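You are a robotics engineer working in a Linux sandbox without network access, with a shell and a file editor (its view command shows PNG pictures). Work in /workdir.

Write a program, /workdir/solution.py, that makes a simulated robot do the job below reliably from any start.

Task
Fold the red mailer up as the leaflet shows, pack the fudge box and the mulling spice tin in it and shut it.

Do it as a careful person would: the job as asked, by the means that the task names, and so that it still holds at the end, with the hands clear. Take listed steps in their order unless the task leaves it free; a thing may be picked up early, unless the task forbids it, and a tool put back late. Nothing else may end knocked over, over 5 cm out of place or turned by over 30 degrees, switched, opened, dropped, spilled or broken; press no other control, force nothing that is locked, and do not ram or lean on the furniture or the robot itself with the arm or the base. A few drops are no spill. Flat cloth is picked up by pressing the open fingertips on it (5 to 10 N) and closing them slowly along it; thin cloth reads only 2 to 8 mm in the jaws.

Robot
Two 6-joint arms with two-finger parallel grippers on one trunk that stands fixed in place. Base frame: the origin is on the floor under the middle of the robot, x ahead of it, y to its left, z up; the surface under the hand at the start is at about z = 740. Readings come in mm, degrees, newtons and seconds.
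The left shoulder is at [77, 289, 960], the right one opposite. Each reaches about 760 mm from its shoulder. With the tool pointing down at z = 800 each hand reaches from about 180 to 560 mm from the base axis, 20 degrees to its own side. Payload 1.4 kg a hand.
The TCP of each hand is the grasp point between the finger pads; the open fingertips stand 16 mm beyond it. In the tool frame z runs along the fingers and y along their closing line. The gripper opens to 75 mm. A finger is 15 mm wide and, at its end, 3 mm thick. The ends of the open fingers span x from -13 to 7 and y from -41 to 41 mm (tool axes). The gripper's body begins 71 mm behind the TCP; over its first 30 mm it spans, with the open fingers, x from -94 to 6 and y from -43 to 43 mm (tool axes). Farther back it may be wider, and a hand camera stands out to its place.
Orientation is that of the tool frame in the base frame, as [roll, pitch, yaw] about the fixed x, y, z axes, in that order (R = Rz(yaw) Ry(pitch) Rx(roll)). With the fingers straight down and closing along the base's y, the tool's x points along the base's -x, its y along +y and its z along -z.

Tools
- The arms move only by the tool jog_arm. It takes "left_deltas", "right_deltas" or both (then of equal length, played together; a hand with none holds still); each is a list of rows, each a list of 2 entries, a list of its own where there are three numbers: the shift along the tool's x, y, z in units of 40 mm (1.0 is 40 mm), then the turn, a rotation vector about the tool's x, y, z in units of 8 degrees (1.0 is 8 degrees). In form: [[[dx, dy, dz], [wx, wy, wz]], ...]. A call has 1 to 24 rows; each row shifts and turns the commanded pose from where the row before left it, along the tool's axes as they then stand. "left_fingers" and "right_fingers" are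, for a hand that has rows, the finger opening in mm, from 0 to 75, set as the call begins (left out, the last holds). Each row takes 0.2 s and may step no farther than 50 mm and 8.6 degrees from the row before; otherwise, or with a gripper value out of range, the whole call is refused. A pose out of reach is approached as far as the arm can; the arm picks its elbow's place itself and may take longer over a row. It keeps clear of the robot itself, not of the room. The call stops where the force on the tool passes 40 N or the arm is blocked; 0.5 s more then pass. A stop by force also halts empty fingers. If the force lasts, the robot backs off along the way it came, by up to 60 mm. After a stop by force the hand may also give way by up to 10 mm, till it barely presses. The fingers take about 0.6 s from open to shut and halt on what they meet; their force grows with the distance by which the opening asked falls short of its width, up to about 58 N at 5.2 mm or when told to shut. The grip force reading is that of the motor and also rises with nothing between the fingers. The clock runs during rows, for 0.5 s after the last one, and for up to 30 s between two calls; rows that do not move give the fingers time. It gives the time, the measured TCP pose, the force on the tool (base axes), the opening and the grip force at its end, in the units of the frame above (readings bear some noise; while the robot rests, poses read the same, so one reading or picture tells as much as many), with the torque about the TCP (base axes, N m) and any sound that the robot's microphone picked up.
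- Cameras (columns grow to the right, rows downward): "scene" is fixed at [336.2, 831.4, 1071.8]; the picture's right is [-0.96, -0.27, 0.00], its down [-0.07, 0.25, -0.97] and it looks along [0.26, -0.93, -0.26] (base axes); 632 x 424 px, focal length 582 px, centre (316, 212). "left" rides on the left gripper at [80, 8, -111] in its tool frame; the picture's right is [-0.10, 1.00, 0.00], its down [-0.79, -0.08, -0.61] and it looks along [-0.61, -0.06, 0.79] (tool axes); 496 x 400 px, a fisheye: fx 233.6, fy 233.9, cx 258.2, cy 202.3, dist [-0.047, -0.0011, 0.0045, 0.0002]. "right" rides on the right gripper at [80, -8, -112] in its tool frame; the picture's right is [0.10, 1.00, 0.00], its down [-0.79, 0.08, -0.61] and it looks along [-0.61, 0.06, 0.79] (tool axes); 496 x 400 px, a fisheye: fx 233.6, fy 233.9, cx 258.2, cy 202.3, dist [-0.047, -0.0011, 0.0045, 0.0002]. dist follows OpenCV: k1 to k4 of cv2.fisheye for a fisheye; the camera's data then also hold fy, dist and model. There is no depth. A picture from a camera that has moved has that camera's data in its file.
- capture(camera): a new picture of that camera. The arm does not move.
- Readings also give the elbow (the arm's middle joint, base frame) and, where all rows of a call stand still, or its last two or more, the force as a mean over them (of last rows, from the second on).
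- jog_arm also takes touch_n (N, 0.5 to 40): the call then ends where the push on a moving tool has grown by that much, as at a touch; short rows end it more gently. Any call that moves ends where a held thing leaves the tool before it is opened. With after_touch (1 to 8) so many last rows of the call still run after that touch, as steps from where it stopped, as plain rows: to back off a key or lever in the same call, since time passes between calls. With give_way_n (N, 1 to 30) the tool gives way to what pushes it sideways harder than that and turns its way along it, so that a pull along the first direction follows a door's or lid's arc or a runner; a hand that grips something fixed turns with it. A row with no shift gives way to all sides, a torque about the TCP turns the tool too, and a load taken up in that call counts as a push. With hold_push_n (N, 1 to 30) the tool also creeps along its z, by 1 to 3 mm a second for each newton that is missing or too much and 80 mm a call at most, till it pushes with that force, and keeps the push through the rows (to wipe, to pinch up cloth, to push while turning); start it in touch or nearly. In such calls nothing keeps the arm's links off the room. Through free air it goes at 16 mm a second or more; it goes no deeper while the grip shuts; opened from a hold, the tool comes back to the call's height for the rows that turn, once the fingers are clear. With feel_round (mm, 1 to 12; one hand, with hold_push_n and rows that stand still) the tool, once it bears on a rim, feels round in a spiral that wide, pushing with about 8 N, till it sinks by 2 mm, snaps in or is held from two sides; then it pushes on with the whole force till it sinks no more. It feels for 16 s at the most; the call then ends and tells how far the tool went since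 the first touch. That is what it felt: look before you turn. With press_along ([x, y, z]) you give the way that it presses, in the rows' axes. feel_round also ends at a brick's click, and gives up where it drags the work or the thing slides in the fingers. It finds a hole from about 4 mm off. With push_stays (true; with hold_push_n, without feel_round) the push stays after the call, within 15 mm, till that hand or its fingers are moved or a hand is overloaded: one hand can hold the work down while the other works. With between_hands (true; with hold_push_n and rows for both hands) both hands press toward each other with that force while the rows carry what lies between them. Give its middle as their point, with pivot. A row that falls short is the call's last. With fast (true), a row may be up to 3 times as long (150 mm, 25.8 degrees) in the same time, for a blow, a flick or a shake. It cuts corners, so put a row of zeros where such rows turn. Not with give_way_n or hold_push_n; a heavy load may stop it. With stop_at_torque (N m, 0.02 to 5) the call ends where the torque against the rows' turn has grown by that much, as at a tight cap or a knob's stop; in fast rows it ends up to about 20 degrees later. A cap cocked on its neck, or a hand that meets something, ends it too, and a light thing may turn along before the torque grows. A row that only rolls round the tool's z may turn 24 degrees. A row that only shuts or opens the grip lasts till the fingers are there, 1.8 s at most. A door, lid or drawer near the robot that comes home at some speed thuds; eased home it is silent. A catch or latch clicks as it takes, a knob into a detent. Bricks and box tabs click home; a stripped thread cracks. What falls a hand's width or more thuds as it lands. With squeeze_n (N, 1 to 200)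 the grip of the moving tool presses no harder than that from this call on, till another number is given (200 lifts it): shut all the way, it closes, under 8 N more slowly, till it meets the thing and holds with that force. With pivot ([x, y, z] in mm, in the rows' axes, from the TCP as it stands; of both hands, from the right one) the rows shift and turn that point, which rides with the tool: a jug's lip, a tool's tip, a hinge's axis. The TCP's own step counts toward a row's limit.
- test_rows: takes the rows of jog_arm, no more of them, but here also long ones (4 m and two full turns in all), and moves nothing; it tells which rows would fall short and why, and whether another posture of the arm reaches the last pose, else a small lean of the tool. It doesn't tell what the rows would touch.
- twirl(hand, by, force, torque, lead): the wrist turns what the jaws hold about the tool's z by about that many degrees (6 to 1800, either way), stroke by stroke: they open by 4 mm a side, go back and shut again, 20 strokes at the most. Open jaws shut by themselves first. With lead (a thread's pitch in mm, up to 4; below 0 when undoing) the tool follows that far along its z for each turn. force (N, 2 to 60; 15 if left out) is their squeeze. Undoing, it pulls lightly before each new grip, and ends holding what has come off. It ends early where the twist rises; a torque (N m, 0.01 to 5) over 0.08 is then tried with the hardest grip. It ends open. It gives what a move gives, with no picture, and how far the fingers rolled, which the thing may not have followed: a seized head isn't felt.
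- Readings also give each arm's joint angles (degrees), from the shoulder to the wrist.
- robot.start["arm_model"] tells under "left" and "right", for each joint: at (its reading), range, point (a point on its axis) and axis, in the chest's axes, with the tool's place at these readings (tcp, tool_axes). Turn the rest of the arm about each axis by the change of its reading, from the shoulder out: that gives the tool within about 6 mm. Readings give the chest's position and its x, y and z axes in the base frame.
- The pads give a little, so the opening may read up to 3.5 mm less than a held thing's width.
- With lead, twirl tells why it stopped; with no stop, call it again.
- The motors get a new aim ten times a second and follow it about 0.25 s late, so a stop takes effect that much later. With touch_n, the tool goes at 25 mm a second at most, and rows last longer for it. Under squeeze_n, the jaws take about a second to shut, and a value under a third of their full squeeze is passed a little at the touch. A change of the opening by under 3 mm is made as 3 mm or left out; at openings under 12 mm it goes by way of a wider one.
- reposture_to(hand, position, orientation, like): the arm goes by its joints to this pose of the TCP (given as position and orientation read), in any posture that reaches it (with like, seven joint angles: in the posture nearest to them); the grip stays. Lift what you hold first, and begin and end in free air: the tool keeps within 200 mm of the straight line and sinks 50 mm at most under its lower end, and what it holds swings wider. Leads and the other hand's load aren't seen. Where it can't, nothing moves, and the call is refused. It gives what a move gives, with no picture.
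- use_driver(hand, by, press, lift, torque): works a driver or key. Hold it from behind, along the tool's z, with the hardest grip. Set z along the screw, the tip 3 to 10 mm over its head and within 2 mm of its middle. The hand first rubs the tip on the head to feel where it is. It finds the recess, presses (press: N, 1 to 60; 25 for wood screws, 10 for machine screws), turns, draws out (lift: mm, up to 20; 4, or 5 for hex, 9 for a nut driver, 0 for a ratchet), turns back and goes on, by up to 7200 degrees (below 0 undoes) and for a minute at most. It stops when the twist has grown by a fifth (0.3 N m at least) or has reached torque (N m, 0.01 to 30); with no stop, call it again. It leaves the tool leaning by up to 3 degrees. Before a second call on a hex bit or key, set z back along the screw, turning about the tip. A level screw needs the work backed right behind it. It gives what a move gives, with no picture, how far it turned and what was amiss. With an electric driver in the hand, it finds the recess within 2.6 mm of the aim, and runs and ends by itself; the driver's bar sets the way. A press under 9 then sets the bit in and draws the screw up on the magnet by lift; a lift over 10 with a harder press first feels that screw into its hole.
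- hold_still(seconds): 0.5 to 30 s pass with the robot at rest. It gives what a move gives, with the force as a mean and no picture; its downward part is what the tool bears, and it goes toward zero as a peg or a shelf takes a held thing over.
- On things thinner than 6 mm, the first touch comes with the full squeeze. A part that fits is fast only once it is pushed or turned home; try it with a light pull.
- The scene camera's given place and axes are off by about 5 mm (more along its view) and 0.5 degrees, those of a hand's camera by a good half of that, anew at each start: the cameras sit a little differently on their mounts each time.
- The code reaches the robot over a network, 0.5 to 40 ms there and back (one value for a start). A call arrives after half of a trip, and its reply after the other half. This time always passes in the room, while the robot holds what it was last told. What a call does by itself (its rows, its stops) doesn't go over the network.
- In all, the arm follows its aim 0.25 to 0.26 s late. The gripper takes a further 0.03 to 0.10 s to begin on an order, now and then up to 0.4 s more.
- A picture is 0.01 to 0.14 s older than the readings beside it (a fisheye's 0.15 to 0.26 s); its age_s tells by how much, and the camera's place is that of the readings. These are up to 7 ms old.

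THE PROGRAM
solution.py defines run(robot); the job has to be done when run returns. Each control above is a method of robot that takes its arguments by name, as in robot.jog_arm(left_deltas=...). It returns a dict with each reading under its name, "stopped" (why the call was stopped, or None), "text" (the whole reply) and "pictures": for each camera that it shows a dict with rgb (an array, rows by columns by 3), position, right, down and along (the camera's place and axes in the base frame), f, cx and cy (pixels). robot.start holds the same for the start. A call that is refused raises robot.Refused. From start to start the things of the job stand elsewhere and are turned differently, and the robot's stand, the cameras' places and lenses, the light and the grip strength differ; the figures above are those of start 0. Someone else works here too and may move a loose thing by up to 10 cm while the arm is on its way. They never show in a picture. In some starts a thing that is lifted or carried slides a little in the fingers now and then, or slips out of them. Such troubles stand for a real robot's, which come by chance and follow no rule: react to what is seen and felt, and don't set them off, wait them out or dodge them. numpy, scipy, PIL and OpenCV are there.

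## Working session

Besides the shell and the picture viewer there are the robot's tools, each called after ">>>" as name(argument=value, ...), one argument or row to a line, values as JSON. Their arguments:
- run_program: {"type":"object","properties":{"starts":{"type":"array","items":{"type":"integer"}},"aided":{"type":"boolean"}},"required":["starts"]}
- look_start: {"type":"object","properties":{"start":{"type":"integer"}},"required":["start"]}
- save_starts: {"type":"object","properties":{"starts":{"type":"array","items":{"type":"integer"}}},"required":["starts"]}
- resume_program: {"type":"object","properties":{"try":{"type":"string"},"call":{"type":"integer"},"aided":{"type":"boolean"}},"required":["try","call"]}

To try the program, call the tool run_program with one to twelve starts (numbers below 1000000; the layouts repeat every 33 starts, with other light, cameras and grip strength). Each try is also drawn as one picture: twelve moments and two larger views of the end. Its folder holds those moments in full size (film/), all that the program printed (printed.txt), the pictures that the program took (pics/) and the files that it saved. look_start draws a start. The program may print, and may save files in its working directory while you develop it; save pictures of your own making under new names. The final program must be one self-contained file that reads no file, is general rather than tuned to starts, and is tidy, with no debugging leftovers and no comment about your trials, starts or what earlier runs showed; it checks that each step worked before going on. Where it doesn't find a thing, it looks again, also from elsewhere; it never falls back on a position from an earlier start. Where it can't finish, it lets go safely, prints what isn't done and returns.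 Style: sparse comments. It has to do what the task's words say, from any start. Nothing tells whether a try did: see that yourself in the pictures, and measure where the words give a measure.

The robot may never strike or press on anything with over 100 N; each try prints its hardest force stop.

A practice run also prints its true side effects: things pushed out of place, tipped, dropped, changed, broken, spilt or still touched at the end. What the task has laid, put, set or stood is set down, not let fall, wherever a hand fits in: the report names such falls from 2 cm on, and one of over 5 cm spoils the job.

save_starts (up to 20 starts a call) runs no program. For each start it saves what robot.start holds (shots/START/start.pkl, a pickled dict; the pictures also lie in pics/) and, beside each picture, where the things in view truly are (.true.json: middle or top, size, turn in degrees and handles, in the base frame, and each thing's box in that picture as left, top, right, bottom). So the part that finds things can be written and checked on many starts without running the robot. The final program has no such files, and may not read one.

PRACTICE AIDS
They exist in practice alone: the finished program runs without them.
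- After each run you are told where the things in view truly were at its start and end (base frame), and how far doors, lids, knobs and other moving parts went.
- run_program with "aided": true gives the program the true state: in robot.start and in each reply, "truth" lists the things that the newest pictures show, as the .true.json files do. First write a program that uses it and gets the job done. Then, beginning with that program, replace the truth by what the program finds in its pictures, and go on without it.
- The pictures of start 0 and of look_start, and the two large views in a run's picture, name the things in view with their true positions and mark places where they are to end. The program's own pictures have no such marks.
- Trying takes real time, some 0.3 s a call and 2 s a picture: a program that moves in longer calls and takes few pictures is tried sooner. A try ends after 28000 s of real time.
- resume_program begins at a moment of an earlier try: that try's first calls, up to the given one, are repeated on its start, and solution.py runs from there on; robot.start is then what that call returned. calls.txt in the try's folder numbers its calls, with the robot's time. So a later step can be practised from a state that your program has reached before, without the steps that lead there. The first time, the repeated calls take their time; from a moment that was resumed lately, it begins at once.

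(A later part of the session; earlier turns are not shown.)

```bash
cd /workdir && sed -n '/set_both_aside/,/lay_out_blank/p' runs/077_start0/log.txt | cut -c1-170; echo; sed -n '/set_both_aside/,/lay_out_blank/p' runs/077_start1/log.txt | cut -c1-170; grep -n "leant" -B3 -A3 runs/077_start1/log.txt | cut -c1-200; grep -h "47\|force stop" runs/077_start18/printed.txt | head; head -c 1500 runs/077_start18/calls.txt; grep -i "stop" runs/077_start18/calls.txt | head
```

```text
CHECKPOINT set_both_aside 077_start0 44 t=81 cpu=8 {'cap': (14, 12), 'jog': (30, 67)} [500 48 -126] 
drag [-114  -86] [106 185] 10 of 10
[47] look r ok 209/1/226 s5 d[-0.9 -0.3 0.2 -0.1 -0.2 0.0]  | [7.1 2.4 -0.7]
[52] look r ok 180/0/188 s4 d[-8.7 -11.8 -9.0 0.1 0.4 -0.6]  | [3.9 0.4 -0.8]
[53] look l ok 187/0/244 s6 d[-2.5 0.2 0.8 -0.1 0.0 0.1]  | [5.5 0.1 -0.8]
drag [-106  185] [114  86] 15 of 18
[56] look r ok 182/6/235 s1 d[-0.2 0.2 -0.2 0.1 0.0 0.0]  | [5.2 0.4 -0.8]
   ! 59 ['stopped in row 24 (left hand): the force on the tool passed its limit at 40'] [0 0 0] [0 0 0]
[63] look r BAD 32/177/229 s5  | [-31.5 29.0 -38.3]
[63] look r BAD 29/182/229 s4  | [-31.5 29.0 -38.3]
[63] look r ok 184/1/189 s9 d[-18.0 34.9 39.0 -0.4 27.8 -25.2]  | [-1.4 -5.5 -0.7]
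[64] look l ok 217/0/265 s14 d[-1.2 3.4 2.0 0.1 0.0 0.1]  | [2.2 -5.6 -0.8]
drag [106 185] [114 -86] 9 of 9
travel left lack 1 ends 59 -16
[67] look r ok 167/1/211 s2 d[0.0 -0.7 -0.5 0.0 0.0 0.0]  | [2.0 -5.9 -0.9]
[72] look r ok 151/1/157 s2 d[-8.0 12.9 11.8 0.0 4.9 -5.1]  | [-4.8 -7.4 -1.0]
[73] look l ok 181/2/198 s6 d[1.3 -1.0 0.2 0.2 0.1 -0.1]  | [-4.4 -6.7 -0.9]
drag [106 185] [114 -86] 3 of 3
[76] look r ok 128/0/137 s4 d[0.3 0.0 -0.5 0.0 0.1 -0.1]  | [-4.8 -6.7 -0.8]
[81] look r ok 139/0/146 s1 d[9.8 -5.2 -7.5 0.1 -2.1 1.6]  | [-6.7 -7.6 -0.9]
[82] look l ok 167/1/182 s2 d[0.8 -0.7 -0.3 0.0 0.1 -0.1]  | [-6.5 -6.9 -0.9]
CHECKPOINT lay_out_blank 077_start0 83 t=143 cpu=12 {'cap': (26, 19), 'jog': (55, 157), 'rep': (2, 1)} [392 -164 8] 

CHECKPOINT set_both_aside 077_start1 38 t=70 cpu=7 {'cap': (12, 10), 'jog': (26, 64)} [426 35 -16] 
drag [-106  185] [114 -86] 9 of 9
[41] look r ok 178/1/211 s4 d[-0.9 -1.2 -0.4 -0.1 -0.2 -0.1]  | [0.2 2.0 0.2]
   ! 44 ['stopped in row 24 (left hand): the force on the tool passed its limit at 40'] [0 1 -1] [0 -1 2]
[48] look r ok 163/1/167 s11 d[-42.6 0.9 3.3 -0.3 4.9 -5.1]  | [0.6 1.1 0.2]
[49] look l ok 254/3/282 s2 d[-0.1 0.0 0.9 0.1 0.0 0.1]  | [0.8 1.1 0.2]
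drag [-106  185] [114 -86] 3 of 3
[52] look r ok 128/0/135 s3 d[-0.3 0.8 -0.4 0.0 -0.1 0.0]  | [1.0 0.9 0.2]
[57] look r ok 148/0/154 s1 d[-2.3 2.4 3.0 0.0 1.5 -1.5]  | [0.4 2.2 0.4]
[58] look l ok 236/4/273 s4 d[1.6 0.5 1.1 0.0 0.0 0.1]  | [1.7 2.0 0.3]
CHECKPOINT lay_out_blank 077_start1 59 t=99 cpu=9 {'cap': (18, 14), 'jog': (39, 108), 'rep': (2, 2)} [383 -153 3] 
81-[185] look r ok 240/11/287 s1 d[-0.1 0.2 -0.1 0.0 0.0 -0.1] lbe=-38~0(-33) | [0.4 2.5 0.1]
82-[187] took    r:[40 -65 35] e[0 0 -2] w2.4 g29 | F=77 lbe=-33 | [0.2 1.0 0.0]
83-[188] held    r:[40 -61 37] e[0 -2 -1] f[0 0 -6] w2.4 g29 | F=86 | [0.9 -0.5 -0.2]
84:   ! 189 ['the left forearm leant on something, up to 5 N']
85-[190] look l ok 236/7/264 s6 d[0.3 0.8 -3.5 -0.5 0.1 0.1] lbe=-38~0(-33) | [-1.2 -0.4 0.3]
86:   ! 191 ['the left forearm leant on something, up to 9 N']
87-[192] ear     l:[-47 47 31] e[9 10 7] f[1 3 -1] w0.0 g44 | B=67 lbe=160 | [-1.2 -0.3 0.3]
88-[195] look l ok 351/10/383 s6 d[-0.8 0.1 0.9 0.2 -0.1 0.1] lbe=85~1(84) | [-0.2 -0.3 0.1]
89-[197] look l ok 271/6/295 s8 d[0.1 0.4 0.2 -0.2 0.2 -0.1]  | [-0.6 0.4 0.2]
1 0.0 s capture
2 3.0 s capture
3 5.0 s jog_arm
4 6.8 s jog_arm
5 9.6 s jog_arm
6 9.6 s capture
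7 12.9 s jog_arm
8 12.9 s capture
9 17.6 s jog_arm
10 17.6 s capture
11 22.2 s jog_arm
12 22.3 s capture
13 25.4 s jog_arm
14 25.4 s capture
15 28.7 s jog_arm
16 28.8 s capture
17 33.5 s jog_arm
18 33.5 s capture
19 38.2 s jog_arm
20 38.2 s capture
21 41.7 s jog_arm
22 41.8 s capture
23 43.6 s jog_arm
24 44.3 s jog_arm
25 45.0 s jog_arm
26 49.6 s jog_arm
27 54.9 s jog_arm
28 56.1 s jog_arm
29 57.8 s jog_arm
30 58.9 s jog_arm
31 59.9 s jog_arm
32 59.9 s capture
33 62.6 s jog_arm
34 65.0 s jog_arm
35 65.0 s capture
36 66.3 s jog_arm
37 70.0 s jog_arm
38 71.2 s jog_arm
39 76.0 s jog_arm
40 76.0 s capture
41 77.8 s jog_arm
42 78.6 s jog_arm
43 82.5 s jog_arm
44 86.7 s jog_arm
45 87.8 s jog_arm
46 89.5 s jog_arm
47 90.8 s jog_arm
48 91.8 s jog_arm
49 91.8 s capture
50 93.9 s jog_arm
51 96.2 s jog_arm
52 99.4 s jog_arm
53 99.4 s capture
54 101.1 s jog_arm
55 102.2 s jog_arm
56 107.7 s jog_arm
57 110.5 s jog_arm
58 112.4 s jog_arm
59 112.4 s capture
60 112.7 s capture
61 114.8 s jog_arm
62 120.2 s jog_arm
63 120.9 s jog_arm
64 120.9 s capture
65 122.5 s jog_arm
66 123.5 s jog_arm
67 125.2 s jog_arm
68 127.0 s jog_arm
69 127.0 s capture
70 127.2 s capture
71 130.3 s jog_arm
72 132.2 s jog_arm
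73 132.2 s capture
74 133.5 s jog_arm
75 134.6 s jog_arm
76 135.6 s jog_arm
77 142.7 s jog_arm
78 144.9 s jog_arm
79 146.5 s jog_arm
80 149.3 s jog_arm
81 149.4 s capture
82 151.4 s jog_arm
83 151.4 s
```

```bash
cd /workdir && sed -n '/fold_wings/,$p' runs/077_start18/log.txt | sed -E 's/ +/ /g' | cut -c1-150 | head -70; grep -n '!' runs/077_start18/log.txt | grep -v click | cut -c1-140; ls runs/077_start3/pics | tail -4; ls runs/077_start30/pics | sed -n '17,24p'
```

```text
CHECKPOINT fold_wings 077_start18 368 t=667 cpu=41 {'cap': (64, 48), 'jog': (302, 1157), 'rep': (2, 4)} [398 1 -89] B=91 F=90 lbe=90? lfe=90? li=88? l
travel right lack 0 ends 25 5
[373] look r ok 229/7/246 s2 d[-0.1 0.2 0.9 -0.2 0.2 -0.1] rbe=87~1(90) | [-3.4 -11.3 0.5]
[374] a-6/57 r:[15 42 200] e[0 1 3] w66.2 | | [-3.4 -11.3 0.5]
[375] a8/66 r:[15 7 181] e[0 2 -2] f[0 0 -1] w66.2 | L=6 T=74 | [-3.4 -11.3 0.5]
[376] a18/74 r:[15 -11 167] e[0 2 -2] f[0 0 -2] w66.2 | L=15 T=80 | [-3.5 -11.3 0.5]
[377] a26/81 r:[14 -21 153] e[-1 6 0] f[0 1 -2] w66.6 | L=22 T=91 | [-3.4 -11.3 0.5]
[378] a33/88 r:[14 -31 139] e[-1 5 0] f[0 1 -2] w66.6 | L=30 T=96 | [-3.5 -11.3 0.5]
[380] look r ok 147/10/159 s2 d[-1.3 -0.3 -1.2 -0.1 -0.1 0.0] rbe=87~1(90) | [-2.6 -8.6 0.8]
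[380] c35/94 [31 101 39 35] r:[15 -6 131] e[-1 3 0] f[0 1 -3] w49.6 | L=33 T=101 | [-2.6 -8.6 0.8]
[382] look r ok 153/9/165 s0 d[0.6 -0.1 -0.3 0.0 -0.1 0.0] rbe=86~0(90) | [-2.3 -9.1 0.7]
[382] c38/102 [40 100 38 35] r:[15 -15 121] e[-1 -1 -1] f[0 1 -3] w49.6 | L=41 | [-2.3 -9.1 0.7]
[384] look r ok 153/12/171 s1 d[1.3 0.7 0.5 0.0 -0.2 0.1] rbe=86~0(90) | [-3.0 -9.0 0.9]
[384] c42/110 [45 103 35 33] r:[15 -19 116] e[0 -3 -1] f[0 1 -3] w44.8 | L=45 T=104 | [-3.0 -9.0 0.9]
[386] look r ok 175/13/213 s1 d[2.9 1.1 0.1 0.1 -0.2 0.2] rbe=86~0(90) | [-3.2 -9.3 0.7]
[386] c47/116 [50 108 31 29] r:[15 -23 111] e[0 -3 0] f[0 1 -3] w38.1 | L=50 T=109 | [-3.2 -9.3 0.7]
[388] look r ok 177/16/197 s1 d[2.2 0.6 -0.8 0.1 -0.1 0.1] rbe=86~0(90) | [-2.5 -9.1 0.7]
[388] c52/116 [53 110 29 26] r:[15 -26 109] e[-1 -1 1] f[0 1 -2] w34.2 | L=53 T=111 | [-2.5 -9.1 0.7]
[389] c61/116 [60 116 29 26] r:[15 -29 98] e[0 0 1] f[0 1 -2] w31.7 | L=61 | [-2.4 -5.7 0.6]
[390] c69/114 [70 118 29 28] r:[15 -32 84] e[0 2 -1] f[0 2 -2] w32.0 g3 | L=70 T=109 | [-2.5 -3.0 0.6]
[391] p71 r:[18 -26 84] e[3 -6 -8] f[0 -1 -3] w39.0 | L=77 T=100 | [-1.4 -8.9 -1.2]
[392] p74 r:[17 -26 81] e[2 -4 -7] f[0 -1 -3] w46.1 | L=79 | [-1.5 -9.1 -1.3]
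[393] p79 r:[17 -24 75] e[2 0 -6] f[0 -1 -3] w62.1 | L=83 T=96 | [-0.6 -10.0 -1.4]
[394] p85 r:[17 -25 68] e[2 0 -5] f[0 0 -4] w62.1 | L=88 T=91 | [-0.6 -10.1 -1.4]
[395] p91 r:[17 -25 63] e[2 0 -1] f[0 0 -6] w62.1 | L=91 T=88 | [-0.6 -10.1 -1.4]
[396] p91 r:[15 -26 64] e[0 0 0] f[0 0 -12] w62.1 | | [-0.6 -10.1 -1.4]
[399] look r ok 271/5/290 s2 d[-5.4 -3.0 0.0 -0.8 1.5 -0.8] L=85~1(91) T=91~1(88) rbe=86~0(90) | [-3.0 -10.7 0.5]
travel right lack 0 ends 59 1
[401] look r ok 188/5/202 s11 d[1.0 -0.6 -2.1 -0.1 0.1 -0.2] L=85~0(92) T=91~1(88) lw=92~3(94) rbe=86~0(90) | [-3.5 -9.4 0.0]
[402] a84/90 r:[16 -53 39] e[1 4 2] w66.2 | | [-14.0 10.4 -1.7]
[403] a85/89 r:[13 -58 36] e[-2 0 0] f[0 -1 0] w66.2 | | [-14.0 10.4 -1.7]
[404] a86/89 r:[15 -59 32] e[0 -2 -3] f[0 -1 0] w66.2 | | [-14.0 10.4 -1.7]
[405] a86/88 r:[14 -59 33] e[-1 -1 -1] f[0 -1 1] w66.2 | | [-14.0 10.4 -1.7]
[406] a86/88 r:[12 -59 33] e[-3 -1 0] f[0 -1 1] w66.2 | | [-14.0 10.4 -1.7]
[407] c86/94 [79 113 44 41] r:[14 -27 60] e[-1 10 8] f[0 3 0] w49.3 | | [-14.0 10.4 -1.7]
[408] c86/94 [84 104 48 46] r:[18 -27 50] e[3 6 2] f[0 3 0] w60.2 | | [-14.0 10.4 -1.7]
[409] c86/102 [83 113 49 50] r:[14 -22 51] e[-1 7 3] f[0 3 -1] w57.3 | | [-14.0 10.4 -1.7]
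[410] c86/102 [84 110 47 48] r:[15 -24 50] e[0 5 2] f[0 3 -1] w57.3 | | [-14.0 10.4 -1.7]
[411] c86/110 [87 115 46 48] r:[16 -21 48] e[1 4 0] f[0 3 -1] w53.1 | | [-14.2 13.4 -0.6]
[412] c86/116 [90 117 42 47] r:[17 -21 45] e[2 3 -4] f[0 3 -1] w49.3 | | [-14.0 15.5 0.0]
[413] c86/116 [91 115 41 46] r:[17 -23 45] e[2 1 -5] f[0 2 -1] w49.3 | | [-14.0 15.4 0.0]
[414] c86/116 [87 118 43 47] r:[16 -21 49] e[1 3 -1] f[0 2 -1] w49.3 | | [-14.0 15.4 0.0]
[415] c86/114 [84 121 47 48] r:[14 -20 52] e[-1 5 3] f[0 2 -1] w49.3 | | [-14.2 16.7 0.2]
[416] p71 r:[23 -22 67] e[8 -16 -19] f[0 -1 -3] w56.3 | | [-14.1 14.1 -0.8]
[417] p74 r:[22 -22 68] e[7 -15 -15] f[0 -1 -3] w63.4 | | [-14.1 14.1 -0.8]
[418] p79 r:[21 -21 66] e[6 -12 -12] f[0 -1 -3] w63.4 | | [-14.1 14.1 -0.8]
[419] p85 r:[20 -19 63] e[5 -10 -8] f[0 0 -4] w63.0 | | [-14.0 14.2 -0.8]
[420] p91 r:[20 -19 63] e[5 -10 -1] f[0 0 -6] w63.0 | | [-14.0 14.2 -0.8]
[421] p91 r:[19 -19 63] e[4 -9 -1] f[0 0 -12] w63.0 | | [-14.0 14.2 -0.8]
[424] look r ok 219/3/236 s42 d[12.6 7.6 -10.8 -1.4 1.7 0.0] L=90~12(92) T=88~16(88) rbe=86~0(90) | [-4.6 -8.2 1.6]
CHECKPOINT shut 077_start18 424 t=743 cpu=46 {'cap': (73, 54), 'jog': (349, 1265), 'rep': (2, 4)} [427 9 -93] B=91 F=89 lbe=90? lfe=90? li=88? lw=94 l
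[425] END l:[-354 -157 175] e[0 -2 1] w34.2 r:[385 -118 173] e[-1 0 -1] w63.4 | | [-4.5 -8.1 1.6]
377_right.json
377_right.png
381_left.json
381_left.png
015_right.json
015_right.png
018_right.json
018_right.png
020_right.json
020_right.png
023_left.json
023_left.png
```

```bash
cd /workdir && ls runs/077_start3/pics | grep png | tr '\n' ' ' | tail -c 300; echo; ls runs/077_start30/pics | grep png | tr '\n' ' '; ls runs/077_start5/film | tr '\n' ' '; cat dev/mont.py
```

```text
.png 231_left.png 241_right.png 247_right.png 249_right.png 252_right.png 259_right.png 264_left.png 270_left.png 272_left.png 275_left.png 279_left.png 285_left.png 287_left.png 292_left.png 321_left.png 327_left.png 337_right.png 342_right.png 366_right.png 373_left.png 377_right.png 381_left.png 
000_left.png 000_right.png 000_scene.png 001_left.png 002_right.png 008_left.png 010_left.png 013_left.png 015_right.png 018_right.png 020_right.png 023_left.png 035_left.png 042_right.png 047_left.png 00_0s.png 01_14s.png 02_29s.png 03_43s.png 04_59s.png 05_71s.png 06_93s.png 07_104s.png 08_118s.png 09_135s.png 10_153s.png 11_167s.png import sys
from PIL import Image, ImageDraw
def mont(files, out, cols=4, size=(474,318), labels=None):
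    rows=(len(files)+cols-1)//cols
    M=Image.new('RGB',(cols*size[0],rows*size[1]))
    for i,f in enumerate(files):
        im=(Image.open(f) if isinstance(f,str) else f).convert('RGB').resize(size,Image.LANCZOS)
        ImageDraw.Draw(im).text((3,3),labels[i] if labels else str(i),fill=(255,255,0))
        M.paste(im,((i%cols)*size[0],(i//cols)*size[1]))
    M.save(out)
```

```bash
cd /workdir; wc -l src/*.py dev/*.py | tail -60; ls runs | tail -20
```

```text
    10 dev/e41.py
    12 dev/e42.py
    22 dev/e5.py
    19 dev/e6.py
     9 dev/e7.py
    35 dev/e8.py
     4 dev/e9.py
    30 dev/ex.py
    75 dev/flat.py
     5 dev/h.py
   126 dev/lib.py
   107 dev/lid.py
    10 dev/mont.py
    17 dev/o1.py
   429 dev/old_a_core.py
    56 dev/old_c_mailer.py
    53 dev/old_dv.py
   210 dev/old_f_skills.py
   204 dev/old_h_lid.py
    62 dev/opt.py
    15 dev/p1.py
    17 dev/p10.py
    10 dev/p11.py
    14 dev/p12.py
    18 dev/p13.py
    17 dev/p14.py
    14 dev/p2.py
     9 dev/p3.py
    23 dev/p4.py
    19 dev/p5.py
    19 dev/p6.py
    27 dev/p7.py
     9 dev/p8.py
    15 dev/p9.py
    49 dev/pl.py
     1 dev/r.py
    64 dev/sides.py
    19 dev/sm.py
     9 dev/t1.py
    15 dev/t10.py
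    14 dev/t11.py
    27 dev/t2.py
    21 dev/t20.py
    24 dev/t21.py
    13 dev/t22.py
    24 dev/t23.py
    26 dev/t3.py
    11 dev/t30.py
     4 dev/t31.py
    21 dev/t4.py
    13 dev/t40.py
    40 dev/t5.py
    14 dev/t6.py
    20 dev/t7.py
    16 dev/t8.py
    10 dev/t9.py
    18 dev/v.py
    44 dev/vis.py
    35 dev/walls.py
  4836 total
067_start2
068_start11
068_start13
068_start2
069_start2
070_start2
071_start2
072_start2
073_start2
074_start2
075_start2
076_start2
077_start0
077_start1
077_start11
077_start18
077_start3
077_start30
077_start5
077_start7
```

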